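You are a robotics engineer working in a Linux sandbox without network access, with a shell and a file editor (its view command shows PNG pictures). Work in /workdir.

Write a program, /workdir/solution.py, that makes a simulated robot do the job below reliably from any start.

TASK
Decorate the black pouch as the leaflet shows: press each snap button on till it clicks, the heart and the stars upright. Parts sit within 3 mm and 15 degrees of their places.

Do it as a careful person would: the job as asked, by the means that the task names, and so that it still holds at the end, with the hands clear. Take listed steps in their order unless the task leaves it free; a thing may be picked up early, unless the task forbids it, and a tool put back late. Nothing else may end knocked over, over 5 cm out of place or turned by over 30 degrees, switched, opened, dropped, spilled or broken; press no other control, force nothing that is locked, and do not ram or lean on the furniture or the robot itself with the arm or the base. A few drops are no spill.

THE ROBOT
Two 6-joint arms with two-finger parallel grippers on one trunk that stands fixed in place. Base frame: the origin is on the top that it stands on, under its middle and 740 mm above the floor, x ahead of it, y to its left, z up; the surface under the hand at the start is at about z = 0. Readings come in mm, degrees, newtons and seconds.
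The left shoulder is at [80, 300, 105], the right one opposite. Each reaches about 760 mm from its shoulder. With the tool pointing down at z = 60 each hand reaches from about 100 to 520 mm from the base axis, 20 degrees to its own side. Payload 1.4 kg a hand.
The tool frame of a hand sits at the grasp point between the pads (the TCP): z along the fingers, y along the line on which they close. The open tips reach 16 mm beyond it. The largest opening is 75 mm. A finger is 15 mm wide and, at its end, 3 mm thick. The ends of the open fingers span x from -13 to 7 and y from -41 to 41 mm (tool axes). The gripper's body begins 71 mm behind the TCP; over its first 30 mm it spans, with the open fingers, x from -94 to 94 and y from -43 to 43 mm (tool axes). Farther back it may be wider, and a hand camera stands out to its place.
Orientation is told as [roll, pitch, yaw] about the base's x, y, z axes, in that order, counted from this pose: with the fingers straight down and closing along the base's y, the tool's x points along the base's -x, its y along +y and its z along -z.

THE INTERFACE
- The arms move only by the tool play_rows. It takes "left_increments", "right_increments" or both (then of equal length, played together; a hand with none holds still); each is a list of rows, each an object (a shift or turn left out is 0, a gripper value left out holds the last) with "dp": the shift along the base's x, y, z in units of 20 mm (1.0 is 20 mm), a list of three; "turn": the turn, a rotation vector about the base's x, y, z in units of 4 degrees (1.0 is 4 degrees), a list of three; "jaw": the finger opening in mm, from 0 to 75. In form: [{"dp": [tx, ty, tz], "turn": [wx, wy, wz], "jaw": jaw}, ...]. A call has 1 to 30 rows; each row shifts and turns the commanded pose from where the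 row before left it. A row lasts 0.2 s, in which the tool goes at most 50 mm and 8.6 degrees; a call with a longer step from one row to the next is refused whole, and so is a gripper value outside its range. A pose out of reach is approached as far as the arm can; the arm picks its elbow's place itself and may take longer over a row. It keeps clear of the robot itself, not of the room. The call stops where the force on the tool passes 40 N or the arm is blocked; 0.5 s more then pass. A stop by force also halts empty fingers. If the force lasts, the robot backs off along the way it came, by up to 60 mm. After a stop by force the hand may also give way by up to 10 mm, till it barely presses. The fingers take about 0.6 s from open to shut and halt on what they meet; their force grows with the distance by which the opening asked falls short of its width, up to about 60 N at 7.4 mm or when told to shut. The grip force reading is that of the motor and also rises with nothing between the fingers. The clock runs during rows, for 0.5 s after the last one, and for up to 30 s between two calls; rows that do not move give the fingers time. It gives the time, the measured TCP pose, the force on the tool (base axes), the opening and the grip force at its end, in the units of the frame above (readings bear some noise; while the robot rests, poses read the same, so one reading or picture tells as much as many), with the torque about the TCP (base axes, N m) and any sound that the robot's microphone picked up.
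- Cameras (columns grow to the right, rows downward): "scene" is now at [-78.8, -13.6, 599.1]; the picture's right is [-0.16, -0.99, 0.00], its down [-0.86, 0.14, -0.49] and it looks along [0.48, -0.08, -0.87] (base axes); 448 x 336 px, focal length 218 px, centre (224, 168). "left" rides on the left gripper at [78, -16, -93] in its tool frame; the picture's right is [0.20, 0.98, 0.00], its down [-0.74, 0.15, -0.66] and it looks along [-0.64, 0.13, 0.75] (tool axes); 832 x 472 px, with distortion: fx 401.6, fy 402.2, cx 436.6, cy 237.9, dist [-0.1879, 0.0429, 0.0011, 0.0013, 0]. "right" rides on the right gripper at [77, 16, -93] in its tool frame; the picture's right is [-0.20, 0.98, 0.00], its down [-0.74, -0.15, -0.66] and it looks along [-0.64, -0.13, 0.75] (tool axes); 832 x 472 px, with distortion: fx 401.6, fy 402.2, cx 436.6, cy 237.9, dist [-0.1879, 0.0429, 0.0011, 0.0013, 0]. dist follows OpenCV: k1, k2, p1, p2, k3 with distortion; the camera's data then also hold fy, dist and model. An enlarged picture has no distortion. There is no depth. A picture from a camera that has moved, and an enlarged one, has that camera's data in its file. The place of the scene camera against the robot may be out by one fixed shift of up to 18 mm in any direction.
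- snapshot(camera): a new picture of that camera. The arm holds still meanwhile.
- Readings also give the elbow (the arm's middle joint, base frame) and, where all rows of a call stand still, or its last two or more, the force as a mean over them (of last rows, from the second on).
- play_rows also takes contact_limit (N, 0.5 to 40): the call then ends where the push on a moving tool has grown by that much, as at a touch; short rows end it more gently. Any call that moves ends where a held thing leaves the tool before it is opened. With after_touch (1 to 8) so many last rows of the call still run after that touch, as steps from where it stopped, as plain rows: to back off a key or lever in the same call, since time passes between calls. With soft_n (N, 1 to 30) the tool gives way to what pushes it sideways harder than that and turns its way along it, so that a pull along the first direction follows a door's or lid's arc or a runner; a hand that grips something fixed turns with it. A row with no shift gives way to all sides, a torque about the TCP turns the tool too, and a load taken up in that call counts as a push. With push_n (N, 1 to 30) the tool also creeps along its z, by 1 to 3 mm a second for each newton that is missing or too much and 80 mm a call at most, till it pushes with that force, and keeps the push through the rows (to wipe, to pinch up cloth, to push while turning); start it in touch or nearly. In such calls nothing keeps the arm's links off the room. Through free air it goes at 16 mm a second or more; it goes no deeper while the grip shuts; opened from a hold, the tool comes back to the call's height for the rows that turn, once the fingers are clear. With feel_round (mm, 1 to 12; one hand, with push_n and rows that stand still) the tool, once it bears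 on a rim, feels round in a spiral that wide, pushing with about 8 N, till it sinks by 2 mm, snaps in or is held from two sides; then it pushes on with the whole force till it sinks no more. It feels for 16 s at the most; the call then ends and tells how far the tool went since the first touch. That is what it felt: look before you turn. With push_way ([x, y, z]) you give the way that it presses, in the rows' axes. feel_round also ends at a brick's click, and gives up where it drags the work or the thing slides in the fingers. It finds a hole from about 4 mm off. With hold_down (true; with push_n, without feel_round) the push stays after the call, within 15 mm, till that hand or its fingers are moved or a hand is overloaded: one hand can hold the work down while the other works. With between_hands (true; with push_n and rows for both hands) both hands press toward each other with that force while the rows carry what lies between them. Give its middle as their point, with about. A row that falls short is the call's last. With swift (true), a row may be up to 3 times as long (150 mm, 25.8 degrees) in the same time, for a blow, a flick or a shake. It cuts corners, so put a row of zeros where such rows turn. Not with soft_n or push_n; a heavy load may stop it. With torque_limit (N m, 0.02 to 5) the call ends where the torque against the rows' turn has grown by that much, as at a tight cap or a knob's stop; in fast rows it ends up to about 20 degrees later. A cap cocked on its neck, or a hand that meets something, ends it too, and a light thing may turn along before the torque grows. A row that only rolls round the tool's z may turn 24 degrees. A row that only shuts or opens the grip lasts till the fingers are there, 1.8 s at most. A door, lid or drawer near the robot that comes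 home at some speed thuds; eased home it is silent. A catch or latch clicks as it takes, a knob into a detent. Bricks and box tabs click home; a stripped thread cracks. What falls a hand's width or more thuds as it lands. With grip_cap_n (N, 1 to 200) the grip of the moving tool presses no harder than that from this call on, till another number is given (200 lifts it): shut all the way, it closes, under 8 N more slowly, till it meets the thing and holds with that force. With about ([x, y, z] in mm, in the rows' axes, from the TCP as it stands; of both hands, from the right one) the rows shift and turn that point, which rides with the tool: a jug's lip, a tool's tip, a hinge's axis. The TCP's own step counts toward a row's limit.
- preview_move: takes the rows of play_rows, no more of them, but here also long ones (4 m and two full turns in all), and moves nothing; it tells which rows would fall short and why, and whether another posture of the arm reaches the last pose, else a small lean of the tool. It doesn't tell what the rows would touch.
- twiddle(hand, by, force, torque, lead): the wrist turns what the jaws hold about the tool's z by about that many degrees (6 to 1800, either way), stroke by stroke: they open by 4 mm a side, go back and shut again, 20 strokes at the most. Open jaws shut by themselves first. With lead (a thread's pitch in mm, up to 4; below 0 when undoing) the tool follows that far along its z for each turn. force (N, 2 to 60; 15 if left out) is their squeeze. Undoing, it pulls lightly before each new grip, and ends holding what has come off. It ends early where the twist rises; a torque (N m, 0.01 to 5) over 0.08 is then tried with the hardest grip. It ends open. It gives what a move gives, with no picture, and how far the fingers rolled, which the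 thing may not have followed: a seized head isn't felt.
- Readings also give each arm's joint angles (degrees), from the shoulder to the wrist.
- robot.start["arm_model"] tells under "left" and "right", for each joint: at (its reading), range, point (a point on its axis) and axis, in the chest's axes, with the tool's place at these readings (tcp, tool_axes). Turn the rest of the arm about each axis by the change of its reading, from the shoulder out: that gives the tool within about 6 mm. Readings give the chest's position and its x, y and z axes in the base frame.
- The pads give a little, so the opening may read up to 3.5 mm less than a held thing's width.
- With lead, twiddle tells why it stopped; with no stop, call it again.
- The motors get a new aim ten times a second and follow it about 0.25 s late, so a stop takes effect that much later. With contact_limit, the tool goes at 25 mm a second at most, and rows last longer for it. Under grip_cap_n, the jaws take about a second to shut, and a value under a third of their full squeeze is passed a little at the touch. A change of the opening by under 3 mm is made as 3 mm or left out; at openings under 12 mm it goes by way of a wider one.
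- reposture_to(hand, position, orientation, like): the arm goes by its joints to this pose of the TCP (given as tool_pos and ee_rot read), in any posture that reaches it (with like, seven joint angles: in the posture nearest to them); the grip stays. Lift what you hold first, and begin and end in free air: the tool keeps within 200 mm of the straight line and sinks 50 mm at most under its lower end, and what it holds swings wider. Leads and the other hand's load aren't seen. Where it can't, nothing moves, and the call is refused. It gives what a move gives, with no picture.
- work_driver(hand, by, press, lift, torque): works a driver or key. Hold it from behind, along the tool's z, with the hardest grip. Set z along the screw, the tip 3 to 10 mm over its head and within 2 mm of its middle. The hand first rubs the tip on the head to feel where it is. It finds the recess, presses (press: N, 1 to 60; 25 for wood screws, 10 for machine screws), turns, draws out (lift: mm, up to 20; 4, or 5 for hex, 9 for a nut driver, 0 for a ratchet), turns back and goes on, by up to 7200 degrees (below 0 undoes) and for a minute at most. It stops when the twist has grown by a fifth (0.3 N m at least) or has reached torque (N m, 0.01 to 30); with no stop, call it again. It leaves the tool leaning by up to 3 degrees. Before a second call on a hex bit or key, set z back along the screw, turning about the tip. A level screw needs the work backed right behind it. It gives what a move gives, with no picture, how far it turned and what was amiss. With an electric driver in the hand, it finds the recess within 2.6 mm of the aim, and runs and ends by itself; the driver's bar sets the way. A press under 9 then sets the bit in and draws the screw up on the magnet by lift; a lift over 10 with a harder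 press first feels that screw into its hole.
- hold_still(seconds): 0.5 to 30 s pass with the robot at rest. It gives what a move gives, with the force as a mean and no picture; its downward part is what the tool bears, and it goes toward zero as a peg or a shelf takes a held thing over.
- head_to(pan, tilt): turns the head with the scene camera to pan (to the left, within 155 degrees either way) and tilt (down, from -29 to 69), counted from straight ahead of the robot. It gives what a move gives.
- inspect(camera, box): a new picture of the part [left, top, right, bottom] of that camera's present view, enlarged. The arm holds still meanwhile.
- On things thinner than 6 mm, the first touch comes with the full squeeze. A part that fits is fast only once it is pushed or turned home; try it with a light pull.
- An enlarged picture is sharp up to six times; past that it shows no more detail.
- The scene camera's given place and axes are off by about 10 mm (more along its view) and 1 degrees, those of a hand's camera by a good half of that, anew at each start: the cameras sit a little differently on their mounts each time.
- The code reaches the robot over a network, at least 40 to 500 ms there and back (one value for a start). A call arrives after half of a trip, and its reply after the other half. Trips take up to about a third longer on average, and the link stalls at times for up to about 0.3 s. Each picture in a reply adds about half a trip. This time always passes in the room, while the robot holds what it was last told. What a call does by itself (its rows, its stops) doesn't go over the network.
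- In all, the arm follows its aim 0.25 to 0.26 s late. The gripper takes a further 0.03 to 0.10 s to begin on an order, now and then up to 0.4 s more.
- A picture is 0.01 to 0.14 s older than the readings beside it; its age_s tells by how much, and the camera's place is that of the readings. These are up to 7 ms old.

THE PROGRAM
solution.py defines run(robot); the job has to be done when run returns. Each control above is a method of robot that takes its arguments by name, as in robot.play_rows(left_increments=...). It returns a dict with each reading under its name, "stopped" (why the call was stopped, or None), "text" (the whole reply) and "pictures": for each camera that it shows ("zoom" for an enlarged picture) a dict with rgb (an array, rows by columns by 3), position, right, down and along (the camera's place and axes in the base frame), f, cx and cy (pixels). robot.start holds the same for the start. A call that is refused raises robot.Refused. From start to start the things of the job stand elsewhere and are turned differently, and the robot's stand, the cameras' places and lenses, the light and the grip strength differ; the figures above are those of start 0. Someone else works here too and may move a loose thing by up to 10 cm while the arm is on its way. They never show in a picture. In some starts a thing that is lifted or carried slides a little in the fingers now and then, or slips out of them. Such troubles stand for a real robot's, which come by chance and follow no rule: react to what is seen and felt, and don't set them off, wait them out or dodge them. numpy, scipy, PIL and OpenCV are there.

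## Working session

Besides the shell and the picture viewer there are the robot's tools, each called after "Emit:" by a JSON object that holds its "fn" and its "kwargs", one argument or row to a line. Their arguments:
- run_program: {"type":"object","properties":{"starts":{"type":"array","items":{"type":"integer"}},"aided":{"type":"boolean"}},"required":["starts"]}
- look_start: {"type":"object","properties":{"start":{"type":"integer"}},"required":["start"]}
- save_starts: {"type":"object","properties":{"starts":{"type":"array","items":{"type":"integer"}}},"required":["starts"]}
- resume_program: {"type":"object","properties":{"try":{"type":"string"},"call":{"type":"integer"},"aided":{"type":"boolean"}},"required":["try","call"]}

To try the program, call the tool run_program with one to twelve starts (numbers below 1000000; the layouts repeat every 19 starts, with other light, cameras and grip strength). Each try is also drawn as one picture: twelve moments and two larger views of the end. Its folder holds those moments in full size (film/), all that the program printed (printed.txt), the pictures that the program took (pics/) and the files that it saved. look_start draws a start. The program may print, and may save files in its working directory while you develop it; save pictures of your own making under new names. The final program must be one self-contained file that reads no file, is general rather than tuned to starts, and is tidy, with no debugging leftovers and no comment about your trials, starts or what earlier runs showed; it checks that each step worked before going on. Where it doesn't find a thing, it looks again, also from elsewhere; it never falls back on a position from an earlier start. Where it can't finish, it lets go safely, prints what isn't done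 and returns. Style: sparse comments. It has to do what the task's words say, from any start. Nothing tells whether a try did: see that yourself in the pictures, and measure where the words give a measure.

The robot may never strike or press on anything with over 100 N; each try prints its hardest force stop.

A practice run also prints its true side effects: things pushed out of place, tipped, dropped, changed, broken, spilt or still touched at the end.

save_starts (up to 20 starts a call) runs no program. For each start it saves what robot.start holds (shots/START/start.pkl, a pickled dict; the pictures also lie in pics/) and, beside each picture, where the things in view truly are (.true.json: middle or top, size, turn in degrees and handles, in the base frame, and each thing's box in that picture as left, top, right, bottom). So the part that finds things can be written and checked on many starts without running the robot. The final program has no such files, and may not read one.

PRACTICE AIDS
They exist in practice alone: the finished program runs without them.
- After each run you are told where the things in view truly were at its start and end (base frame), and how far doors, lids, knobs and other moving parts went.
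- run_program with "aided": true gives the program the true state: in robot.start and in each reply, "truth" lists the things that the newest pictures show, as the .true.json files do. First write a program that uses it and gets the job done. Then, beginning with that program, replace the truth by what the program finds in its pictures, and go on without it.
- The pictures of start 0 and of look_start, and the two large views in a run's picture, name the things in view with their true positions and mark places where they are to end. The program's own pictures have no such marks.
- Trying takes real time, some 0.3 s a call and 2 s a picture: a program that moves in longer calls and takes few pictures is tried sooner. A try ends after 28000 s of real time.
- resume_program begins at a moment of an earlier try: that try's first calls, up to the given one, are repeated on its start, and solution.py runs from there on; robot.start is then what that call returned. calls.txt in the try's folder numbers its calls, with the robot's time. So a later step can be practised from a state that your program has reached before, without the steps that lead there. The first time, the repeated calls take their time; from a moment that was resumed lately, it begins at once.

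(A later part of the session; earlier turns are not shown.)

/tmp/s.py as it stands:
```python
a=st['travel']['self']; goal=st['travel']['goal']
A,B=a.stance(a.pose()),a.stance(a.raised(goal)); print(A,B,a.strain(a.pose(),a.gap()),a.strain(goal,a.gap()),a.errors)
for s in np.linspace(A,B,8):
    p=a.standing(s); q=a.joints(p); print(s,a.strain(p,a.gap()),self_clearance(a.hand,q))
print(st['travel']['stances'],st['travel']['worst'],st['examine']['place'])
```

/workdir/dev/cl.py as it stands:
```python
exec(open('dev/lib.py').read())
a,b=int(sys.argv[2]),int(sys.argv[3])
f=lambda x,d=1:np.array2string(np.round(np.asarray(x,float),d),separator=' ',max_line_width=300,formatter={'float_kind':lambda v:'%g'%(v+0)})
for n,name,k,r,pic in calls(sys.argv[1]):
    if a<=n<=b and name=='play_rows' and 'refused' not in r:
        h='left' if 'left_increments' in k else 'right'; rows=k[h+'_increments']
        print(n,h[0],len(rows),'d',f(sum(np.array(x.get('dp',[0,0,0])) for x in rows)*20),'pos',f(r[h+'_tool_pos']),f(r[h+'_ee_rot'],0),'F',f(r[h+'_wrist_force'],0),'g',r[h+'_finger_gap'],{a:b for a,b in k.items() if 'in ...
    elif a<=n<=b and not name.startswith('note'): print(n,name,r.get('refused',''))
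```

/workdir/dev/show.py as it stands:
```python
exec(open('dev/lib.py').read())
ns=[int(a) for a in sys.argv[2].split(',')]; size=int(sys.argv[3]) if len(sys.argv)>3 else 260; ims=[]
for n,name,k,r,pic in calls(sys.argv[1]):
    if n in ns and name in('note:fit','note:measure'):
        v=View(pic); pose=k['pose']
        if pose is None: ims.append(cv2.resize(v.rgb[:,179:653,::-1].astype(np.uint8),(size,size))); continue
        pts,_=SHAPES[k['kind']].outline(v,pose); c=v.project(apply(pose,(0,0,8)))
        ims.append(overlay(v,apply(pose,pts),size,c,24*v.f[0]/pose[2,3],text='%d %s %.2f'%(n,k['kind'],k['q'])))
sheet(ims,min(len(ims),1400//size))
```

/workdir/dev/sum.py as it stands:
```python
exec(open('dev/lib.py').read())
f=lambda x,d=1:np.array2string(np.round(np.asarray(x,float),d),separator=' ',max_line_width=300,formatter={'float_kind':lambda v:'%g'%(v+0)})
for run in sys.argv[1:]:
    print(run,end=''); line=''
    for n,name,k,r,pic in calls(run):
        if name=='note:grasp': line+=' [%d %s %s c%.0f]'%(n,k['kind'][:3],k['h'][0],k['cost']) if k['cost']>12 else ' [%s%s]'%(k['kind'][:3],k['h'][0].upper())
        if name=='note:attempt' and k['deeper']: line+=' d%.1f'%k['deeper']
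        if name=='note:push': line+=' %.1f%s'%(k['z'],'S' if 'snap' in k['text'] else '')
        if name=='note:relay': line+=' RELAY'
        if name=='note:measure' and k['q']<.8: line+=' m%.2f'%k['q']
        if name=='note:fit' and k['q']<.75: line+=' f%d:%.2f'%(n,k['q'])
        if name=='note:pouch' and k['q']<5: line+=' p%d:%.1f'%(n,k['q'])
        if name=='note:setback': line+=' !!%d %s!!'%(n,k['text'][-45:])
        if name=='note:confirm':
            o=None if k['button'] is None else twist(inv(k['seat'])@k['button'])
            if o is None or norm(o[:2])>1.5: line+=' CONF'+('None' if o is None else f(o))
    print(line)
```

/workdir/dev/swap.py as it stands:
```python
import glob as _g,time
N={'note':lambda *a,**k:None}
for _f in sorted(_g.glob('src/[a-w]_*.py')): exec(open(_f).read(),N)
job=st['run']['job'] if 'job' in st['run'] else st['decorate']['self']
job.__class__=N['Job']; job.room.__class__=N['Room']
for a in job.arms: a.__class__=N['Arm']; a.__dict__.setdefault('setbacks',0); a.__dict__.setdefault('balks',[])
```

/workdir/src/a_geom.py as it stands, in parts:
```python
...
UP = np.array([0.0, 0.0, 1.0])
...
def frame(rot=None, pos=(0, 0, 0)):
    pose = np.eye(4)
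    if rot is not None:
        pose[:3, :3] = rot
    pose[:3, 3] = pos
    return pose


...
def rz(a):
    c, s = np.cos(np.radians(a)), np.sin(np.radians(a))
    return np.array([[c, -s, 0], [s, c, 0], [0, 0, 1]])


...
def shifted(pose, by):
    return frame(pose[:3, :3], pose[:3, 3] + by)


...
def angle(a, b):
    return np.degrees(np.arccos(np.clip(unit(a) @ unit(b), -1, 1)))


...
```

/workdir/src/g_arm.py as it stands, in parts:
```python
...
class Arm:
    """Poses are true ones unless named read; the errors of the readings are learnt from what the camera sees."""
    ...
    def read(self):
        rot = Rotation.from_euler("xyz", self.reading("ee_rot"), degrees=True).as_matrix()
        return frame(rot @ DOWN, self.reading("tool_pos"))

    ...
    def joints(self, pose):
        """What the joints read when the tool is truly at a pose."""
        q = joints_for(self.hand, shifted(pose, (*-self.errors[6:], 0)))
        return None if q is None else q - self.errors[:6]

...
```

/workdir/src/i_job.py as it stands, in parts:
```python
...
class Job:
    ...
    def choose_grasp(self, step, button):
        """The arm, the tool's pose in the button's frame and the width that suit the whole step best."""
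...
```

```bash
cd /workdir && cat > /tmp/s1.py <<'E'
exec(open('dev/swap.py').read())
button,step=st['take']['button'],st['fetch']['step']; job.tried=[]
for a in job.arms: print(a.errors.round(1))
for d,s in (((0,0),0),((0,0),9),((0,0),18),((0,0),27),((-5,0),0),((-10,0),0),((-10,0),18),((0,10),0),((0,10),18)):
    b=shifted(button,(*d,0))@frame(rz(s)); print(b[:3,3].round(),s,end=' '); t=time.time()
    N['note']=lambda t,**k:print(t,k['cost'].round(1),k['h'],'tilt',round(angle(k['grasp'][:3,2],-UP)),job.arms[k['h']=='right'].joints(b@k['grasp']).round(),N['self_clearance'](k['h'],job.arms[k['h']=='right'].joints(b@k['grasp'])).round(),end=' ')
    try: job.choose_grasp(step,b)
    except Exception as e: print(e,end=' ')
    print(round(time.time()-t,1))
E
python dev/replay.py runs/022_start15 /tmp/s1.py 115 | head -12; python dev/rep.py runs/022_start15 110 128
```

```text
115 ['f', 'call', 'play', 'travel', 'take', 'fetch', 'do_step', '<lambda>', 'insist', 'decorate', 'run', '<module>']
[  0.   -0.6   0.7  -4.2   0.    1.3 -35.9   1.6]
[ 0.1  0.7 -0.   2.1 -0.4 -0.8 -3.   1.2]
[105. 243.   1.] 0 grasp 39.4 left tilt 27 [-11.   4. 137.  68.  -9.  16.] 20.0 0.1
[105. 243.   1.] 9 grasp 44.9 left tilt 27 [ -6.   3. 139.  68. -11.  20.] 15.0 0.1
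[105. 243.   1.] 18 grasp 47.4 left tilt 27 [-21.   5. 136.  69.  -6.   9.] 5.0 0.1
[105. 243.   1.] 27 grasp 36.9 left tilt 27 [-16.   4. 138.  69.  -8.  13.] 12.0 0.1
[100. 243.   1.] 0 grasp 42.7 left tilt 27 [-11.   3. 138.  68.  -9.  16.] 16.0 0.1
[ 95. 243.   1.] 0 grasp 44.0 left tilt 27 [-11.   2. 139.  68. -10.  16.] 11.0 0.1
[ 95. 243.   1.] 18 grasp 55.7 left tilt 27 [-22.   3. 139.  69.  -6.  10.] 2.0 0.1
[105. 253.   1.] 0 grasp 29.6 left tilt 27 [ -8.   4. 137.  69.  -8.  13.] 13.0 0.1
[105. 253.   1.] 18 grasp 34.8 left tilt 27 [  2.   1. 141.  67. -11.  20.] 8.0 0.1
110 fit 0.89 d [-0.3 -0.1 0.2] [0.5 -0.9 -0.5] at [3.1 0.6 18.2] gap 34.3
110 confirm star [0.1 -0.3 -0.2 -1 -0.2 0.5]
114 measure l star 0.94 ('[110.7 245.5 2.2]', 1)
114 grasp l 40.3 tilt 27 q [-12 -3 144 64 -10 18]
118 fit 1.0 d [0.4 -0.8 1.2] [-0.4 -1 -0.2] at [5.6 -0.9 35.2] gap 40.5
121 fit 1.0 d [1.1 -0.9 -0.7] [0.5 0.1 0.6] at [6.2 -1.4 15.2] gap 40.5
124 shut [1.2 -1.3 -0.5] 0.0
126 setback 2 the fingers didn't shut on the star button
```

```bash
cd /workdir && python dev/build.py e12
```

```text
undefined place in top
2035 lines
```

Emit:
{"fn": "run_program", "kwargs": {
  "starts": [6,8,15,16,9,25,34,35,26,36,31,21],
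  "aided": true
}}

```text
start 6: the program ran to its end; ended at 664 s after 437 calls; force stops 0; side effects: none; picture: runs/028_start6/film.png
truly, at the start (base frame, mm): leather pouch middle [346.0, 88.0, 7.0], turned -95.0 degrees; round snap button middle [149.0, 209.0, 8.0], turned -162.0 degrees; star snap button middle [387.0, 399.0, 6.0], turned 74.0 degrees; round snap button middle [401.0, 307.0, 8.0], turned 105.0 degrees; round snap button middle [170.0, -71.0, 8.0], turned -4.0 degrees; round snap button middle [122.0, -18.0, 8.0], turned 62.0 degrees; heart snap button middle [463.0, -141.0, 7.0], turned 111.0 degrees; star snap button middle [201.0, 183.0, 6.0], turned 153.0 degrees; round snap button middle [216.0, -116.0, 8.0], turned -45.0 degrees; spare snap button middle [318.0, 374.0, 17.0], turned -90.0 degrees; button board middle [295.0, 330.0, 6.0], turned -90.0 degrees; leaflet middle [557.0, 131.0, 133.0], turned -95.0 degrees; spare snap button middle [318.0, -110.0, 17.0], turned -90.0 degrees; button board middle [295.0, -110.0, 6.0], turned -90.0 degrees; suede tassel middle [649.0, -310.0, 305.0], turned -91.0 degrees; suede tassel middle [649.0, -220.0, 305.0], turned -96.0 degrees
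truly, at the end (base frame, mm): leather pouch middle [355.0, 86.0, 7.0], turned -96.0 degrees; round snap button middle [387.0, 49.0, 23.0], turned 155.0 degrees; star snap button middle [322.0, 118.0, 21.0], turned 48.0 degrees; round snap button middle [348.0, 162.0, 23.0], turned -148.0 degrees; round snap button middle [332.0, 12.0, 23.0], turned -135.0 degrees; round snap button middle [394.0, 115.0, 23.0], turned 62.0 degrees; round snap button middle [376.0, 143.0, 23.0], turned 27.0 degrees; round snap button middle [364.0, 25.0, 23.0], turned 147.0 degrees; heart snap button middle [357.0, 85.0, 23.0], turned -41.0 degrees; star snap button middle [318.0, 60.0, 21.0], turned -166.0 degrees; round snap button middle [398.0, 81.0, 23.0], turned -50.0 degrees
The heart button snapped in, but no picture confirmed its place and turn.
All ten buttons snapped in.
setbacks [(3, 'the left arm fell short of a pose')]

start 8: the program ran to its end; ended at 610 s after 425 calls; force stops 0; side effects: none; picture: runs/028_start8/film.png
truly, at the start (base frame, mm): leather pouch middle [305.0, 60.0, 7.0], turned -90.0 degrees; round snap button middle [324.0, 442.0, 8.0], turned 111.0 degrees; star snap button middle [402.0, -81.0, 6.0], turned -61.0 degrees; round snap button middle [400.0, 219.0, 8.0], turned -68.0 degrees; round snap button middle [62.0, 163.0, 8.0], turned -108.0 degrees; round snap button middle [388.0, -224.0, 8.0], turned -64.0 degrees; heart snap button middle [135.0, -10.0, 7.0], turned -166.0 degrees; star snap button middle [402.0, 57.0, 6.0], turned -72.0 degrees; spare snap button middle [318.0, 324.0, 17.0], turned -90.0 degrees; button board middle [295.0, 280.0, 6.0], turned -90.0 degrees; leaflet middle [547.0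, 192.0, 133.0], turned -89.0 degrees; button board middle [295.0, -160.0, 6.0], turned -90.0 degrees; suede tassel middle [649.0, -270.0, 305.0], turned -96.0 degrees; suede tassel middle [649.0, -360.0, 305.0], turned -91.0 degrees; scrap tray middle [215.0, -665.0, 11.0], turned -90.0 degrees
truly, at the end (base frame, mm): leather pouch middle [305.0, 62.0, 7.0], turned -90.0 degrees; round snap button middle [340.0, 29.0, 23.0], turned 73.0 degrees; star snap button middle [270.0, 91.0, 21.0], turned -18.0 degrees; round snap button middle [289.0, 137.0, 23.0], turned 22.0 degrees; round snap button middle [290.0, -14.0, 23.0], turned 177.0 degrees; round snap button middle [340.0, 95.0, 23.0], turned -77.0 degrees; round snap button middle [319.0, 122.0, 23.0], turned -47.0 degrees; round snap button middle [320.0, 2.0, 23.0], turned 155.0 degrees; heart snap button middle [306.0, 62.0, 22.0], turned -90.0 degrees; star snap button middle [269.0, 33.0, 21.0], turned 124.0 degrees; round snap button middle [348.0, 62.0, 23.0], turned 117.0 degrees; scrap tray middle [215.0, -665.0, 11.0], turned -90.0 degrees; button board middle [295.0, 280.0, 6.0], turned -90.0 degrees
All ten buttons snapped in.
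setbacks []

start 15: the program ran to its end; ended at 1303 s after 677 calls; force stops 0; side effects: none; picture: runs/028_start15/film.png
truly, at the start (base frame, mm): leather pouch middle [305.0, 60.0, 7.0], turned -90.0 degrees; star snap button middle [130.0, 240.0, 6.0], turned -80.0 degrees; round snap button middle [414.0, 299.0, 8.0], turned 101.0 degrees; round snap button middle [426.0, 384.0, 8.0], turned -101.0 degrees; round snap button middle [404.0, 182.0, 8.0], turned 82.0 degrees; round snap button middle [425.0, -125.0, 8.0], turned 162.0 degrees; round snap button middle [413.0, -24.0, 8.0], turned -132.0 degrees; heart snap button middle [164.0, -235.0, 7.0], turned -99.0 degrees; star snap button middle [191.0, 154.0, 6.0], turned 6.0 degrees; round snap button middle [78.0, -102.0, 8.0], turned 108.0 degrees; spare snap button middle [318.0, 324.0, 17.0], turned -90.0 degrees; button board middle [295.0, 280.0, 6.0], turned -90.0 degrees; spare snap button middle [318.0, -160.0, 17.0], turned -90.0 degrees; button board middle [295.0, -160.0, 6.0], turned -90.0 degrees; leaflet middle [566.0, 106.0, 133.0], turned -93.0 degrees; suede tassel middle [649.0, -270.0, 305.0], turned -96.0 degrees
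truly, at the end (base frame, mm): leather pouch middle [304.0, 60.0, 7.0], turned -90.0 degrees; round snap button middle [340.0, 27.0, 23.0], turned -121.0 degrees; star snap button middle [268.0, 31.0, 21.0], turned 126.0 degrees; round snap button middle [289.0, 135.0, 23.0], turned 47.0 degrees; round snap button middle [290.0, -16.0, 23.0], turned 152.0 degrees; round snap button middle [340.0, 93.0, 23.0], turned -169.0 degrees; round snap button middle [319.0, 119.0, 23.0], turned 142.0 degrees; round snap button middle [319.0, 0.0, 23.0], turned 121.0 degrees; heart snap button middle [306.0, 60.0, 22.0], turned -90.0 degrees; star snap button middle [268.0, 88.0, 21.0], turned 56.0 degrees; round snap button middle [347.0, 60.0, 23.0], turned 72.0 degrees; button board middle [295.0, 280.0, 6.0], turned -90.0 degrees
All ten buttons snapped in.
setbacks [(2, "the fingers don't get round the star button"), (2, "the fingers don't get round the star button")]

start 16: the program ran to its end; ended at 909 s after 537 calls; force stops 0; side effects: none; picture: runs/028_start16/film.png
truly, at the start (base frame, mm): leather pouch middle [305.0, -140.0, 7.0], turned -90.0 degrees; round snap button middle [149.0, 197.0, 8.0], turned 177.0 degrees; star snap button middle [162.0, -214.0, 6.0], turned 59.0 degrees; round snap button middle [76.0, 121.0, 8.0], turned -160.0 degrees; round snap button middle [377.0, 117.0, 8.0], turned 12.0 degrees; round snap button middle [125.0, 43.0, 8.0], turned 160.0 degrees; round snap button middle [427.0, -129.0, 8.0], turned 23.0 degrees; round snap button middle [383.0, -480.0, 8.0], turned 76.0 degrees; star snap button middle [431.0, 32.0, 6.0], turned -105.0 degrees; round snap button middle [367.0, -348.0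, 8.0], turned 134.0 degrees; spare snap button middle [318.0, -360.0, 17.0], turned -90.0 degrees; button board middle [295.0, -360.0, 6.0], turned -90.0 degrees; spare snap button middle [318.0, 124.0, 17.0], turned -90.0 degrees; leaflet middle [570.0, -159.0, 133.0], turned -87.0 degrees; button board middle [295.0, 80.0, 6.0], turned -90.0 degrees
truly, at the end (base frame, mm): leather pouch middle [303.0, -138.0, 7.0], turned -90.0 degrees; round snap button middle [339.0, -172.0, 23.0], turned 54.0 degrees; star snap button middle [267.0, -111.0, 21.0], turned 124.0 degrees; round snap button middle [289.0, -63.0, 23.0], turned -109.0 degrees; round snap button middle [288.0, -214.0, 23.0], turned -10.0 degrees; round snap button middle [339.0, -106.0, 23.0], turned 69.0 degrees; round snap button middle [319.0, -79.0, 23.0], turned 168.0 degrees; round snap button middle [318.0, -198.0, 23.0], turned 130.0 degrees; heart snap button middle [305.0, -138.0, 22.0], turned -90.0 degrees; star snap button middle [269.0, -166.0, 21.0], turned -91.0 degrees; round snap button middle [346.0, -139.0, 23.0], turned 151.0 degrees; button board middle [295.0, -360.0, 6.0], turned -90.0 degrees; spare snap button middle [318.0, -360.0, 17.0], turned -90.0 degrees
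The star button snapped in, but no picture confirmed its place and turn.
All ten buttons snapped in.
setbacks []

start 9: the program ran to its end; ended at 598 s after 419 calls; force stops 0; side effects: none; picture: runs/028_start9/film.png
truly, at the start (base frame, mm): leather pouch middle [305.0, 60.0, 7.0], turned -90.0 degrees; star snap button middle [396.0, 228.0, 6.0], turned -25.0 degrees; round snap button middle [139.0, 136.0, 8.0], turned 41.0 degrees; round snap button middle [69.0, 148.0, 8.0], turned 43.0 degrees; round snap button middle [398.0, 183.0, 8.0], turned -7.0 degrees; round snap button middle [422.0, -60.0, 8.0], turned -22.0 degrees; round snap button middle [352.0, -261.0, 8.0], turned 120.0 degrees; heart snap button middle [183.0, -126.0, 7.0], turned 14.0 degrees; star snap button middle [397.0, -126.0, 6.0], turned 57.0 degrees; spare snap button middle [318.0, 324.0, 17.0], turned -90.0 degrees; button board middle [295.0, 280.0, 6.0], turned -90.0 degrees; button board middle [295.0, -160.0, 6.0], turned -90.0 degrees; leaflet middle [572.0, 129.0, 133.0], turned -88.0 degrees; suede tassel middle [649.0, -270.0, 305.0], turned -96.0 degrees; suede tassel middle [649.0, -360.0, 305.0], turned -91.0 degrees; suede tassel middle [649.0, -450.0, 305.0], turned -86.0 degrees
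truly, at the end (base frame, mm): leather pouch middle [303.0, 60.0, 7.0], turned -90.0 degrees; round snap button middle [338.0, 26.0, 23.0], turned -165.0 degrees; star snap button middle [269.0, 32.0, 21.0], turned -89.0 degrees; round snap button middle [288.0, 135.0, 23.0], turned 75.0 degrees; round snap button middle [288.0, -16.0, 23.0], turned 118.0 degrees; round snap button middle [339.0, 92.0, 23.0], turned 28.0 degrees; round snap button middle [318.0, 119.0, 23.0], turned 16.0 degrees; round snap button middle [318.0, 0.0, 23.0], turned 171.0 degrees; heart snap button middle [305.0, 60.0, 22.0], turned -92.0 degrees; star snap button middle [267.0, 89.0, 21.0], turned 52.0 degrees; round snap button middle [346.0, 59.0, 23.0], turned 65.0 degrees; scrap tray middle [215.0, -665.0, 11.0], turned -90.0 degrees; button board middle [295.0, 280.0, 6.0], turned -90.0 degrees; spare snap button middle [318.0, 324.0, 17.0], turned -90.0 degrees
All ten buttons snapped in.
setbacks []

start 25: the program ran to its end; ended at 2307 s after 1036 calls; force stops 0; side effects: keybar leaflet was pushed out of place; picture: runs/028_start25/film.png
truly, at the start (base frame, mm): leather pouch middle [346.0, 88.0, 7.0], turned -95.0 degrees; round snap button middle [149.0, 209.0, 8.0], turned -162.0 degrees; star snap button middle [387.0, 399.0, 6.0], turned 74.0 degrees; round snap button middle [401.0, 307.0, 8.0], turned 105.0 degrees; round snap button middle [170.0, -71.0, 8.0], turned -4.0 degrees; round snap button middle [122.0, -18.0, 8.0], turned 62.0 degrees; heart snap button middle [463.0, -141.0, 7.0], turned 111.0 degrees; star snap button middle [201.0, 183.0, 6.0], turned 153.0 degrees; round snap button middle [216.0, -116.0,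 8.0], turned -45.0 degrees; spare snap button middle [318.0, 374.0, 17.0], turned -90.0 degrees; button board middle [295.0, 330.0, 6.0], turned -90.0 degrees; leaflet middle [557.0, 131.0, 133.0], turned -95.0 degrees; spare snap button middle [318.0, -110.0, 17.0], turned -90.0 degrees; button board middle [295.0, -110.0, 6.0], turned -90.0 degrees; suede tassel middle [649.0, -220.0, 305.0], turned -96.0 degrees
truly, at the end (base frame, mm): leather pouch middle [346.0, 88.0, 7.0], turned -95.0 degrees; star snap button middle [387.0, 399.0, 6.0], turned 74.0 degrees; round snap button middle [139.0, 332.0, 8.0], turned -70.0 degrees; round snap button middle [215.0, 413.0, 8.0], turned -93.0 degrees; round snap button middle [401.0, 307.0, 8.0], turned 105.0 degrees; round snap button middle [170.0, -71.0, 8.0], turned -4.0 degrees; round snap button middle [122.0, -18.0, 8.0], turned 62.0 degrees; heart snap button middle [399.0, -155.0, 8.0], turned 115.0 degrees; round snap button middle [216.0, -116.0, 8.0], turned -45.0 degrees; scrap tray middle [215.0, -615.0, 11.0], turned -90.0 degrees; button board middle [295.0, 330.0, 6.0], turned -90.0 degrees
Stopped: no loose heart button is to be seen.
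Not done: the heart button is not on.
Not done: the star button is not on.
Not done: the star button is not on.
Not done: the red button is not on.
Not done: the orange button is not on.
Not done: the yellow button is not on.
Not done: the green button is not on.
Not done: the teal button is not on.
Not done: the blue button is not on.
Not done: the purple button is not on.
setbacks [(0, 'e held thing left the tool; the commanded pose is now the measured one'), (0, 'no loose heart button is to be seen'), (0, 'no hand can get at the heart button'), (0, 'no loose heart button is to be seen'), (0, 'no hand can get at the heart button'), (0, 'no loose heart button is to be seen'), (0, 'no hand can get at the heart button'), (0, 'no loose heart button is to be seen'), (0, 'no loose heart button is to be seen'), (0, 'no loose heart button is to be seen'), (0, 'no loose heart button is to be seen'), (0, 'no loose heart button is to be seen')]

start 34: the program ran to its end; ended at 691 s after 443 calls; force stops 0; side effects: none; picture: runs/028_start34/film.png
truly, at the start (base frame, mm): leather pouch middle [305.0, 60.0, 7.0], turned -90.0 degrees; star snap button middle [130.0, 240.0, 6.0], turned -80.0 degrees; round snap button middle [414.0, 299.0, 8.0], turned 101.0 degrees; round snap button middle [426.0, 384.0, 8.0], turned -101.0 degrees; round snap button middle [404.0, 182.0, 8.0], turned 82.0 degrees; round snap button middle [425.0, -125.0, 8.0], turned 162.0 degrees; round snap button middle [413.0, -24.0, 8.0], turned -132.0 degrees; heart snap button middle [164.0, -235.0, 7.0], turned -99.0 degrees; star snap button middle [191.0, 154.0, 6.0], turned 6.0 degrees; round snap button middle [78.0, -102.0, 8.0], turned 108.0 degrees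; spare snap button middle [318.0, 324.0, 17.0], turned -90.0 degrees; button board middle [295.0, 280.0, 6.0], turned -90.0 degrees; spare snap button middle [318.0, -160.0, 17.0], turned -90.0 degrees; button board middle [295.0, -160.0, 6.0], turned -90.0 degrees; leaflet middle [566.0, 106.0, 133.0], turned -93.0 degrees; suede tassel middle [649.0, -270.0, 305.0], turned -96.0 degrees
truly, at the end (base frame, mm): leather pouch middle [303.0, 60.0, 7.0], turned -90.0 degrees; round snap button middle [339.0, 28.0, 23.0], turned 95.0 degrees; star snap button middle [270.0, 88.0, 21.0], turned -89.0 degrees; round snap button middle [288.0, -15.0, 23.0], turned -172.0 degrees; round snap button middle [339.0, 93.0, 23.0], turned 118.0 degrees; round snap button middle [318.0, 120.0, 23.0], turned 179.0 degrees; round snap button middle [318.0, 1.0, 23.0], turned 141.0 degrees; heart snap button middle [305.0, 60.0, 22.0], turned -90.0 degrees; star snap button middle [269.0, 34.0, 21.0], turned -19.0 degrees; round snap button middle [346.0, 61.0, 23.0], turned 108.0 degrees; scrap tray middle [215.0, -665.0, 11.0], turned -90.0 degrees
All ten buttons snapped in.
setbacks []

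start 35: the program ran to its end; ended at 651 s after 466 calls; force stops 0; side effects: none; picture: runs/028_start35/film.png
truly, at the start (base frame, mm): leather pouch middle [305.0, -140.0, 7.0], turned -90.0 degrees; round snap button middle [149.0, 197.0, 8.0], turned 177.0 degrees; round snap button middle [76.0, 121.0, 8.0], turned -160.0 degrees; round snap button middle [377.0, 117.0, 8.0], turned 12.0 degrees; round snap button middle [125.0, 43.0, 8.0], turned 160.0 degrees; round snap button middle [427.0, -129.0, 8.0], turned 23.0 degrees; round snap button middle [383.0, -480.0, 8.0], turned 76.0 degrees; star snap button middle [431.0, 32.0, 6.0], turned -105.0 degrees; round snap button middle [367.0, -348.0, 8.0], turned 134.0 degrees; spare snap button middle [318.0, -360.0, 17.0], turned -90.0 degrees; button board middle [295.0, -360.0, 6.0], turned -90.0 degrees; leaflet middle [570.0, -159.0, 133.0], turned -87.0 degrees; button board middle [295.0, 80.0, 6.0], turned -90.0 degrees; suede tassel middle [649.0, -470.0, 305.0], turned -96.0 degrees; suede tassel middle [649.0, -560.0, 305.0], turned -91.0 degrees
truly, at the end (base frame, mm): leather pouch middle [304.0, -138.0, 7.0], turned -91.0 degrees; round snap button middle [340.0, -172.0, 23.0], turned 89.0 degrees; star snap button middle [268.0, -165.0, 21.0], turned 54.0 degrees; round snap button middle [291.0, -63.0, 23.0], turned -84.0 degrees; round snap button middle [289.0, -213.0, 23.0], turned -7.0 degrees; round snap button middle [341.0, -106.0, 23.0], turned 34.0 degrees; round snap button middle [320.0, -79.0, 23.0], turned -104.0 degrees; round snap button middle [319.0, -198.0, 23.0], turned 130.0 degrees; heart snap button middle [306.0, -138.0, 22.0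], turned -92.0 degrees; star snap button middle [269.0, -109.0, 21.0], turned 53.0 degrees; round snap button middle [347.0, -139.0, 23.0], turned 151.0 degrees; button board middle [295.0, -360.0, 6.0], turned -90.0 degrees
All ten buttons snapped in.
setbacks [(1, "the fingers don't get round the star button")]

start 26: the program ran to its end; ended at 1239 s after 651 calls; force stops 1, the hardest at 40 N; side effects: none; picture: runs/028_start26/film.png
truly, at the start (base frame, mm): leather pouch middle [305.0, 160.0, 7.0], turned -90.0 degrees; round snap button middle [376.0, 304.0, 8.0], turned 40.0 degrees; round snap button middle [407.0, 109.0, 8.0], turned 107.0 degrees; round snap button middle [444.0, 242.0, 8.0], turned -115.0 degrees; round snap button middle [407.0, -103.0, 8.0], turned 111.0 degrees; heart snap button middle [473.0, -142.0, 7.0], turned 113.0 degrees; star snap button middle [182.0, 109.0, 6.0], turned -131.0 degrees; round snap button middle [375.0, -190.0, 8.0], turned 114.0 degrees; button board middle [287.0, 381.0, 6.0], turned -86.0 degrees; spare snap button middle [306.0, 426.0, 17.0], turned -86.0 degrees; leaflet middle [587.0, 115.0, 133.0], turned -90.0 degrees; button board middle [295.0, -60.0, 6.0], turned -90.0 degrees; suede tassel middle [649.0, -260.0, 305.0], turned -91.0 degrees; suede tassel middle [649.0, -350.0, 305.0], turned -86.0 degrees; suede tassel middle [649.0, -170.0, 305.0], turned -96.0 degrees; scrap tray middle [215.0, -565.0, 11.0], turned -90.0 degrees
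truly, at the end (base frame, mm): leather pouch middle [305.0, 159.0, 7.0], turned -91.0 degrees; round snap button middle [340.0, 126.0, 23.0], turned 1.0 degrees; star snap button middle [271.0, 189.0, 21.0], turned -19.0 degrees; round snap button middle [292.0, 235.0, 23.0], turned -123.0 degrees; round snap button middle [289.0, 84.0, 23.0], turned -65.0 degrees; round snap button middle [341.0, 191.0, 23.0], turned 143.0 degrees; round snap button middle [321.0, 219.0, 23.0], turned -134.0 degrees; round snap button middle [319.0, 99.0, 23.0], turned 93.0 degrees; heart snap button middle [307.0, 159.0, 22.0], turned -91.0 degrees; star snap button middle [271.0, 132.0, 21.0], turned -92.0 degrees; round snap button middle [348.0, 158.0, 23.0], turned 169.0 degrees; scrap tray middle [215.0, -565.0, 11.0], turned -90.0 degrees; button board middle [287.0, 381.0, 6.0], turned -86.0 degrees
All ten buttons snapped in.
setbacks [(1, 'the star button has slipped'), (1, "the star button isn't where it was"), (1, "the star button isn't where it was"), (1, "the star button doesn't lie as it did"), (7, 's are from after the stop); the commanded pose is now the measured one')]

start 36: the program ran to its end; ended at 706 s after 478 calls; force stops 0; side effects: none; picture: runs/028_start36/film.png
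truly, at the start (base frame, mm): leather pouch middle [315.0, -95.0, 7.0], turned -45.0 degrees; round snap button middle [86.0, -82.0, 8.0], turned 136.0 degrees; star snap button middle [247.0, 193.0, 6.0], turned -81.0 degrees; round snap button middle [101.0, 162.0, 8.0], turned -99.0 degrees; round snap button middle [448.0, -89.0, 8.0], turned 19.0 degrees; heart snap button middle [419.0, -343.0, 7.0], turned -4.0 degrees; star snap button middle [467.0, -146.0, 6.0], turned -156.0 degrees; round snap button middle [559.0, -224.0, 8.0], turned -28.0 degrees; button board middle [463.0, -258.0, 6.0], turned -45.0 degrees; spare snap button middle [479.0, -242.0, 17.0], turned -45.0 degrees; spare snap button middle [137.0, 100.0, 17.0], turned -45.0 degrees; button board middle [152.0, 53.0, 6.0], turned -45.0 degrees; leaflet middle [532.0, 57.0, 133.0], turned -38.0 degrees
truly, at the end (base frame, mm): leather pouch middle [256.0, -115.0, 7.0], turned -45.0 degrees; round snap button middle [304.0, -114.0, 23.0], turned -165.0 degrees; star snap button middle [212.0, -121.0, 21.0], turned -118.0 degrees; round snap button middle [192.0, -72.0, 23.0], turned 144.0 degrees; round snap button middle [298.0, -179.0, 23.0], turned 131.0 degrees; round snap button middle [258.0, -67.0, 23.0], turned -8.0 degrees; round snap button middle [224.0, -62.0, 23.0], turned 117.0 degrees; round snap button middle [308.0, -147.0, 23.0], turned 99.0 degrees; heart snap button middle [257.0, -114.0, 22.0], turned -44.0 degrees; star snap button middle [252.0, -160.0, 21.0], turned -118.0 degrees; round snap button middle [286.0, -85.0, 23.0], turned 127.0 degrees; button board middle [152.0, 53.0, 6.0], turned -45.0 degrees; leaflet middle [532.0, 57.0, 133.0], turned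 -38.0 degrees
All ten buttons snapped in.
setbacks [(9, 'the right arm fell short of a pose')]

start 31: the program ran to its end; ended at 656 s after 426 calls; force stops 0; side effects: none; picture: runs/028_start31/film.png
truly, at the start (base frame, mm): leather pouch middle [255.0, 60.0, 7.0], turned -90.0 degrees; round snap button middle [152.0, 271.0, 8.0], turned 70.0 degrees; star snap button middle [343.0, 380.0, 6.0], turned 136.0 degrees; round snap button middle [145.0, 48.0, 8.0], turned -89.0 degrees; round snap button middle [345.0, 446.0, 8.0], turned 143.0 degrees; round snap button middle [461.0, -195.0, 8.0], turned -84.0 degrees; round snap button middle [96.0, 90.0, 8.0], turned 151.0 degrees; heart snap button middle [228.0, -270.0, 7.0], turned -175.0 degrees; star snap button middle [45.0, -78.0, 6.0], turned -18.0 degrees; round snap button middle [100.0, -14.0, 8.0], turned -10.0 degrees; leaflet middle [505.0, 180.0, 133.0], turned -98.0 degrees; spare snap button middle [268.0, 324.0, 17.0], turned -90.0 degrees; button board middle [245.0, 280.0, 6.0], turned -90.0 degrees; spare snap button middle [268.0, -160.0, 17.0], turned -90.0 degrees; button board middle [245.0, -160.0, 6.0], turned -90.0 degrees; suede tassel middle [599.0, -270.0, 305.0], turned -96.0 degrees
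truly, at the end (base frame, mm): leather pouch middle [258.0, 61.0, 7.0], turned -90.0 degrees; round snap button middle [294.0, 28.0, 23.0], turned -94.0 degrees; star snap button middle [223.0, 90.0, 21.0], turned -19.0 degrees; round snap button middle [243.0, 136.0, 23.0], turned 156.0 degrees; round snap button middle [243.0, -14.0, 23.0], turned -34.0 degrees; round snap button middle [293.0, 94.0, 23.0], turned 71.0 degrees; round snap button middle [273.0, 121.0, 23.0], turned -47.0 degrees; round snap button middle [273.0, 1.0, 23.0], turned -173.0 degrees; heart snap button middle [260.0, 61.0, 22.0], turned -91.0 degrees; star snap button middle [224.0, 33.0, 21.0], turned -90.0 degrees; round snap button middle [301.0, 61.0, 23.0], turned -64.0 degrees; scrap tray middle [165.0, -665.0, 11.0], turned -90.0 degrees; button board middle [245.0, 280.0, 6.0], turned -90.0 degrees; button board middle [245.0, -160.0, 6.0], turned -90.0 degrees; spare snap button middle [268.0, -160.0, 17.0], turned -90.0 degrees
All ten buttons snapped in.
setbacks []

start 21: the program ran to its end; ended at 636 s after 424 calls; force stops 0; side effects: none; picture: runs/028_start21/film.png
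truly, at the start (base frame, mm): leather pouch middle [255.0, 210.0, 7.0], turned -90.0 degrees; round snap button middle [119.0, 223.0, 8.0], turned -94.0 degrees; star snap button middle [105.0, 458.0, 6.0], turned 108.0 degrees; round snap button middle [360.0, 456.0, 8.0], turned -10.0 degrees; round snap button middle [337.0, 362.0, 8.0], turned 116.0 degrees; round snap button middle [260.0, 539.0, 8.0], turned -6.0 degrees; round snap button middle [350.0, -108.0, 8.0], turned -175.0 degrees; round snap button middle [337.0, -4.0, 8.0], turned 17.0 degrees; heart snap button middle [154.0, 15.0, 7.0], turned 6.0 degrees; star snap button middle [143.0, -77.0, 6.0], turned -124.0 degrees; round snap button middle [115.0, 145.0, 8.0], turned 79.0 degrees; leaflet middle [520.0, 243.0, 133.0], turned -89.0 degrees; button board middle [245.0, 430.0, 6.0], turned -90.0 degrees; suede tassel middle [599.0, -210.0, 305.0], turned -91.0 degrees; suede tassel middle [599.0, -120.0, 305.0], turned -96.0 degrees; spare snap button middle [268.0, -10.0, 17.0], turned -90.0 degrees
truly, at the end (base frame, mm): leather pouch middle [254.0, 210.0, 7.0], turned -90.0 degrees; star snap button middle [219.0, 183.0, 21.0], turned -19.0 degrees; round snap button middle [239.0, 285.0, 23.0], turned -63.0 degrees; round snap button middle [239.0, 135.0, 23.0], turned 59.0 degrees; round snap button middle [289.0, 243.0, 23.0], turned -98.0 degrees; round snap button middle [269.0, 270.0, 23.0], turned -122.0 degrees; round snap button middle [269.0, 150.0, 23.0], turned 33.0 degrees; heart snap button middle [256.0, 210.0, 22.0], turned -89.0 degrees; star snap button middle [219.0, 239.0, 21.0], turned -17.0 degrees; round snap button middle [297.0, 210.0, 23.0], turned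 150.0 degrees; scrap tray middle [165.0, -515.0, 11.0], turned -90.0 degrees; button board middle [245.0, 430.0, 6.0], turned -90.0 degrees
All ten buttons snapped in.
setbacks []
```

```bash
cd /workdir; python dev/sum.py runs/028_start{6,15,16,26,35,36} | cut -c1-900; python dev/rep.py runs/028_start6 20 125 | cut -c1-170
```

```text
runs/028_start6 [36 hea r c23] -3.3 -9.6 d-0.6 -3.9 -7.3 [staL] -3.7S [staL] -4.6S [173 red l c81] !!177 the left arm fell short of a pose!! [182 red l c90] -5.7S [oraL] -4.8S [yelL] -3.2S [greL] [greL] -3.7S [teaL] p325:4.3 RELAY [teaL] p355:4.9 -2.6S p366:4.8 [bluL] -5.0S [purL] -5.4S
runs/028_start15 [heaR] -4.5S m0.46 m0.46 m0.42 m0.40 [staL] -4.4S [119 sta l c39] RELAY m0.58 m0.39 m0.44 m0.42 m0.58 m0.41 m0.44 m0.66 m0.46 [staL] !!237 the fingers don't get round the star button!! m0.60 m0.39 m0.46 m0.45 m0.57 m0.44 m0.63 m0.38 m0.45 m0.45 m0.74 [staR] [staR] !!330 the fingers don't get round the star button!! [staR] RELAY [staR] -3.9S [redL] -3.5S [oraR] -4.6S [yelL] RELAY [yelL] -4.6S [greL] [greL] -4.8S [teaL] -3.4S [bluR] [bluR] -5.4S [purL] -4.6S
runs/028_start16 [heaR] -4.4S [staR] -4.2S [staR] -3.2S CONF[-3.7 2.1 19.2 -1.2 -179.3 -0.4] [redL] -4.7S [oraR] RELAY [oraR] -5.2S [yelR] -1.3 -2.1 d-0.8 -0.4 -1.5 d-1.1 -1.3 -6.6S [greR] -4.9S [teaR] [teaR] f380:0.73 -5.3 -14.4 RELAY [teaR] -5.5S [bluR] -3.0S [purR] [purR] -6.2S
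runs/028_start26 [35 hea r c27] RELAY [heaR] RELAY [heaL] [heaL] RELAY [heaL] -4.5S m0.44 m0.41 m0.43 m0.80 [171 sta l c48] f186:0.68 RELAY f189:0.59 !!189 the star button has slipped!! [199 sta r c59] [205 sta l c59] [211 sta r c59] !!217 the star button isn't where it was!! [220 sta l c59] [226 sta r c59] [232 sta l c59] !!238 the star button isn't where it was!! [244 sta r c66] f247:0.71 !!247 the star button doesn't lie as it did!! [251 sta r c69] RELAY [284 sta l c16] [290 sta l c14] -4.2S m0.44 m0.45 [staL] -4.7S [redL] -4.5S [oraL] -3.6S [yelL] -3.2S [greR] -6.5S [teaL] !!532 ); the commanded pose is now the measured one!! [teaL] -5.8S [bluR] -2.9 -8.2S [purL] -5.1S
runs/028_start35 [heaR] -4.1S [staR] !!87 the fingers don't get round the star button!! [staR] RELAY [staR] -4.9S [staR] -4.6S [redL] -5.0S [oraR] -4.7S [yelR] -5.0S [greR] -5.2S [teaR] [teaR] -3.2 -11.5S CONF[-0.9 1.6 -1.4 -1.9 -1.1 0] [bluR] -5.0S [purR] [purR] -5.2S
runs/028_start36 [heaR] -4.4S [staL] -6.5S [staR] -3.5 -5.6 RELAY [staR] -4.8S [redR] -4.3S [oraR] -5.1S [yelR] -5.7S [greR] RELAY [greR] RELAY [greR] -5.4S [teaR] -4.1S [bluR] -4.2S [purR] [435 pur r c13] !!441 the right arm fell short of a pose!! [448 pur l c14] -3.2S
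21 pouch l 10.2 [336.7 88.7 -0.1 0 0.5 -93.3]
23 pouch l 9.3 [335.8 88.9 0.1 0 -0.1 -94.1]
27 fingers right 1.0
29 pouch r 11.4 [336.7 93.3 4.8 0.4 2.9 -96.2]
31 pouch r 10.4 [337.5 87.4 -0.3 -0.2 0.3 -95.7]
33 pouch r 12.0 [336.2 88.1 1.6 -0.1 0.2 -95.6]
36 measure r heart 0.93 ('[458.5 -142.3 -2.7]', 15)
36 grasp r 22.7 tilt 0 q [22 30 90 44 -1 -3]
42 fit 0.94 d [0.7 0.6 -1.3] [-0.6 -1.9 -1] at [-4.3 0.4 29.1] gap 40.1
46 fit 0.93 d [0.3 -0.5 1.1] [1.5 1.4 1.3] at [-4 -0.3 13.9] gap 40.1
51 fit 0.94 d [0.3 0.5 -0.2] [0.2 0.6 0.2] at [-3.8 0.6 12.3] gap 40.1
53 shut [0.5 0.6 -0.2] 26.4
55 fit 0.9 d [-1.7 0.9 -0.1] [-5.2 -0.2 1.1] at [-5.6 0.2 11.7] gap 26.4
61 pouch r 9.2 [336.5 90.4 1.1 0.5 0.2 -95.6]
62 fit 0.84 d [-2.2 -1 2.5] [1.9 -1.2 0.2] at [-7.6 -0.6 14.2] gap 26.4
62 attempt 0.0
65 aimed [-0.22 -0.88 -0.86]
66 push 14 -3.3 [0 2 11] 
67 push 24 -9.6 [-3 -1 18] 
69 pouch r 7.0 [335.5 91.4 -0.3 0.2 0.3 -95.4]
70 fit 0.98 d [-2 1 -6.7] [2.3 -33.2 -7.2] at [-5.5 0.4 8.7] gap 25.8
70 touch [0.1 2.7 -0.5 -30.2 4.1 5.7] -0.6
76 pouch r 7.3 [336.8 90.8 1.9 0.5 0 -95.5]
77 fit 0.98 d [0 0.1 -0.2] [-0.3 -0.9 -0.1] at [-5.5 0.5 8.6] gap 25.8
77 touch [-0.4 1.8 7.2 -31.8 4.1 5.6] 9.1
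80 pouch r 6.2 [336 91.2 3.6 1 0.1 -95.4]
81 fit 0.98 d [0.4 0.2 -0.5] [-0.5 -0.2 -0.3] at [-5.1 0.6 8.1] gap 25.8
81 attempt -0.6
86 aimed [0.25 0.97 -0.19]
87 push 14 -3.9 [-5 -2 8] 
88 push 24 -7.3 [-8 -3 15] 
90 pouch r 7.5 [344.2 93.5 0.4 0 0.7 -95.8]
91 fit 1.0 d [0 -0.1 0.1] [1.8 -2.1 0] at [-4.9 0.7 8.3] gap 25.6
91 touch [-0.8 1.4 -3.3 6.1 3.1 -3.3] -3.4
98 pouch r 7.2 [341.9 92.1 2.9 0.4 0.1 -95.7]
99 fit 1.0 d [0.1 0 -0.1] [0 0.2 0] at [-4.8 0.7 8.2] gap 25.6
99 touch [3.9 0.6 2.8 4.9 1.3 -3.7] 2.9
101 snapped 0
104 pouch r 7.7 [340.1 90.8 2.5 0.3 0.3 -95.7]
105 fit 0.86 d [0.9 -1.1 0.4] [26.5 0.8 -21.8] at [-0.7 -0.3 12] gap 33.6
105 confirm heart [-1 1 0.4 4.9 3.5 33.8]
111 measure l star 0.93 ('[384.7 397.7 -1.6]', 2)
111 grasp l 1.8 tilt 0 q [17 26 97 55 1 3]
115 fit 1.0 d [-0.4 -0.1 0.4] [-0.2 1.8 -0.2] at [3.9 -0.6 28.3] gap 40.1
118 fit 1.0 d [0.1 -0.4 -0.2] [0.1 0.2 0.1] at [5 -0.3 10.5] gap 40.1
121 shut [-0.4 -0.3 0] 25.5
123 fit 1.0 d [0.5 0.6 -0.4] [0.7 -0.6 0.6] at [5.9 -0.1 10.2] gap 25.5
```

```bash
cd /workdir && python dev/cl.py runs/028_start6 62 106 | cut -c1-150; python dev/show.py runs/028_start6 62,70,91,99,105 330
```

```text
62 inspect 
63 r 6 d [1.5 0.3 -14.4] pos [355.7 83.6 46.5] [-5 -1 168] F [0 0 0] g 26.4    
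64 r 1 d [0.2 1.1 0.1] pos [356.2 85.1 45] [-5 -1 169] F [0 1 0] g 26.4    
65 r 1 d [0.1 0.4 0] pos [356.2 85.5 44.3] [-5 -1 170] F [0 -1 0] g 26.4    
66 r 8 d [0 0 0] pos [356.7 85.6 40.1] [-6 0 170] F [0 2 11] g 26.2 {'push_n': 14, 'push_way': [0, 0, -1]}   
67 r 8 d [0 0 0] pos [359 85.9 33.8] [-7 1 170] F [-3 -1 18] g 25.8 {'push_n': 24, 'push_way': [0, 0, -1]}   
68 r 10 d [0 0 0] pos [360 86.5 35.5] [-7 1 170] F [-4 -3 6] g 25.8 {'push_n': 1, 'push_way': [0, 0, -1]}   
69 snapshot 
70 inspect 
71 r 1 d [0 0 0] pos [360.3 86.8 35.5] [-7 1 170] F [-4 -4 6] g 25.8    
72 r 2 d [-0.1 -0.1 12] pos [360.3 86.5 36.1] [-6 1 170] F [-2 -2 4] g 25.8    
73 r 2 d [-0.1 0.2 11.4] pos [359 85.5 37.3] [-6 0 170] F [-1 -1 0] g 25.8    
74 r 2 d [1.2 1.2 10.2] pos [358 85 39.7] [-6 0 170] F [-1 -1 0] g 25.8    
75 r 2 d [2.2 1.7 7.8] pos [360.4 86.3 45.2] [-7 1 170] F [0 0 -2] g 25.8    
76 snapshot 
77 inspect 
78 r 12 d [-11.1 -0.2 9.4] pos [348.8 89.3 64.2] [-7 33 158] F [0 0 1] g 25.8    
79 r 6 d [0.5 -3.2 -9.6] pos [349.6 85.8 52.9] [-6 32 158] F [0 0 0] g 25.8    
80 snapshot 
81 inspect 
82 r 6 d [-1 1.4 -13.1] pos [347.1 87.6 40.5] [-8 33 157] F [0 0 0] g 25.8    
83 r 7 d [1.5 -0.4 -0.7] pos [349 87.2 39.5] [-8 32 158] F [0 0 0] g 25.8    
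84 r 1 d [0 -0.1 0] pos [348.9 87.2 39.5] [-8 32 158] F [0 1 -1] g 25.8    
85 r 1 d [0 -0.1 0] pos [348.7 86.3 38] [-8 32 158] F [0 1 0] g 25.8    
86 r 1 d [0 -0.1 0] pos [348.4 86.2 37.5] [-8 32 157] F [0 1 1] g 25.8    
87 r 8 d [0 0 0] pos [348.7 86.2 33.2] [-9 35 157] F [-5 -2 8] g 25.8 {'push_n': 14, 'push_way': [0, 0, -1]}   
88 r 8 d [0 0 0] pos [355.7 90.1 29.4] [-12 40 154] F [-8 -3 15] g 25.6 {'push_n': 24, 'push_way': [0, 0, -1]}   
89 r 10 d [0 0 0] pos [356.5 89.9 31.6] [-12 39 154] F [-4 -1 7] g 25.6 {'push_n': 1, 'push_way': [0, 0, -1]}   
90 snapshot 
91 inspect 
92 r 1 d [0 0 0] pos [356.5 89.9 31.2] [-12 39 154] F [-3 0 8] g 25.6    
93 r 2 d [0 -0.1 12] pos [356.7 90 32.3] [-11 38 154] F [-2 0 5] g 25.6    
94 r 2 d [-0.2 -0.2 10.9] pos [356.8 89.9 33.4] [-11 37 155] F [0 1 4] g 25.6    
95 r 2 d [-0.3 -0.1 9.8] pos [355.7 90.4 35] [-11 37 155] F [1 2 1] g 25.6    
96 r 2 d [0.8 -0.6 8.2] pos [353.7 89.1 35.7] [-11 37 155] F [1 2 0] g 25.6    
97 r 2 d [2.8 0.7 7.5] pos [352.9 84.2 40.2] [-9 39 156] F [0 -2 0] g 25.6    
98 snapshot 
99 inspect 
100 r 10 d [0 0 0] pos [354.2 86.5 31.6] [-12 42 154] F [-4 -3 16] g 25.6 {'push_n': 24, 'push_way': [0, 0, -1]}   
101 r 10 d [0 0 0] pos [354.5 86.5 32.9] [-12 42 154] F [-3 -3 7] g 25.6 {'push_n': 1, 'push_way': [0, 0, -1]}   
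102 r 2 d [0 0 0] pos [355.9 90.2 33.4] [-13 41 154] F [-3 -3 7] g 33.6    
103 r 3 d [-14.1 1.9 14.2] pos [346.3 87.8 33.8] [-12 41 154] F [1 -2 2] g 33.6    
104 snapshot 
105 inspect 
106 r 6 d [-0.1 -0.3 30.3] pos [340.6 85.1 49.2] [-9 40 156] F [0 0 -1] g 33.6    
```

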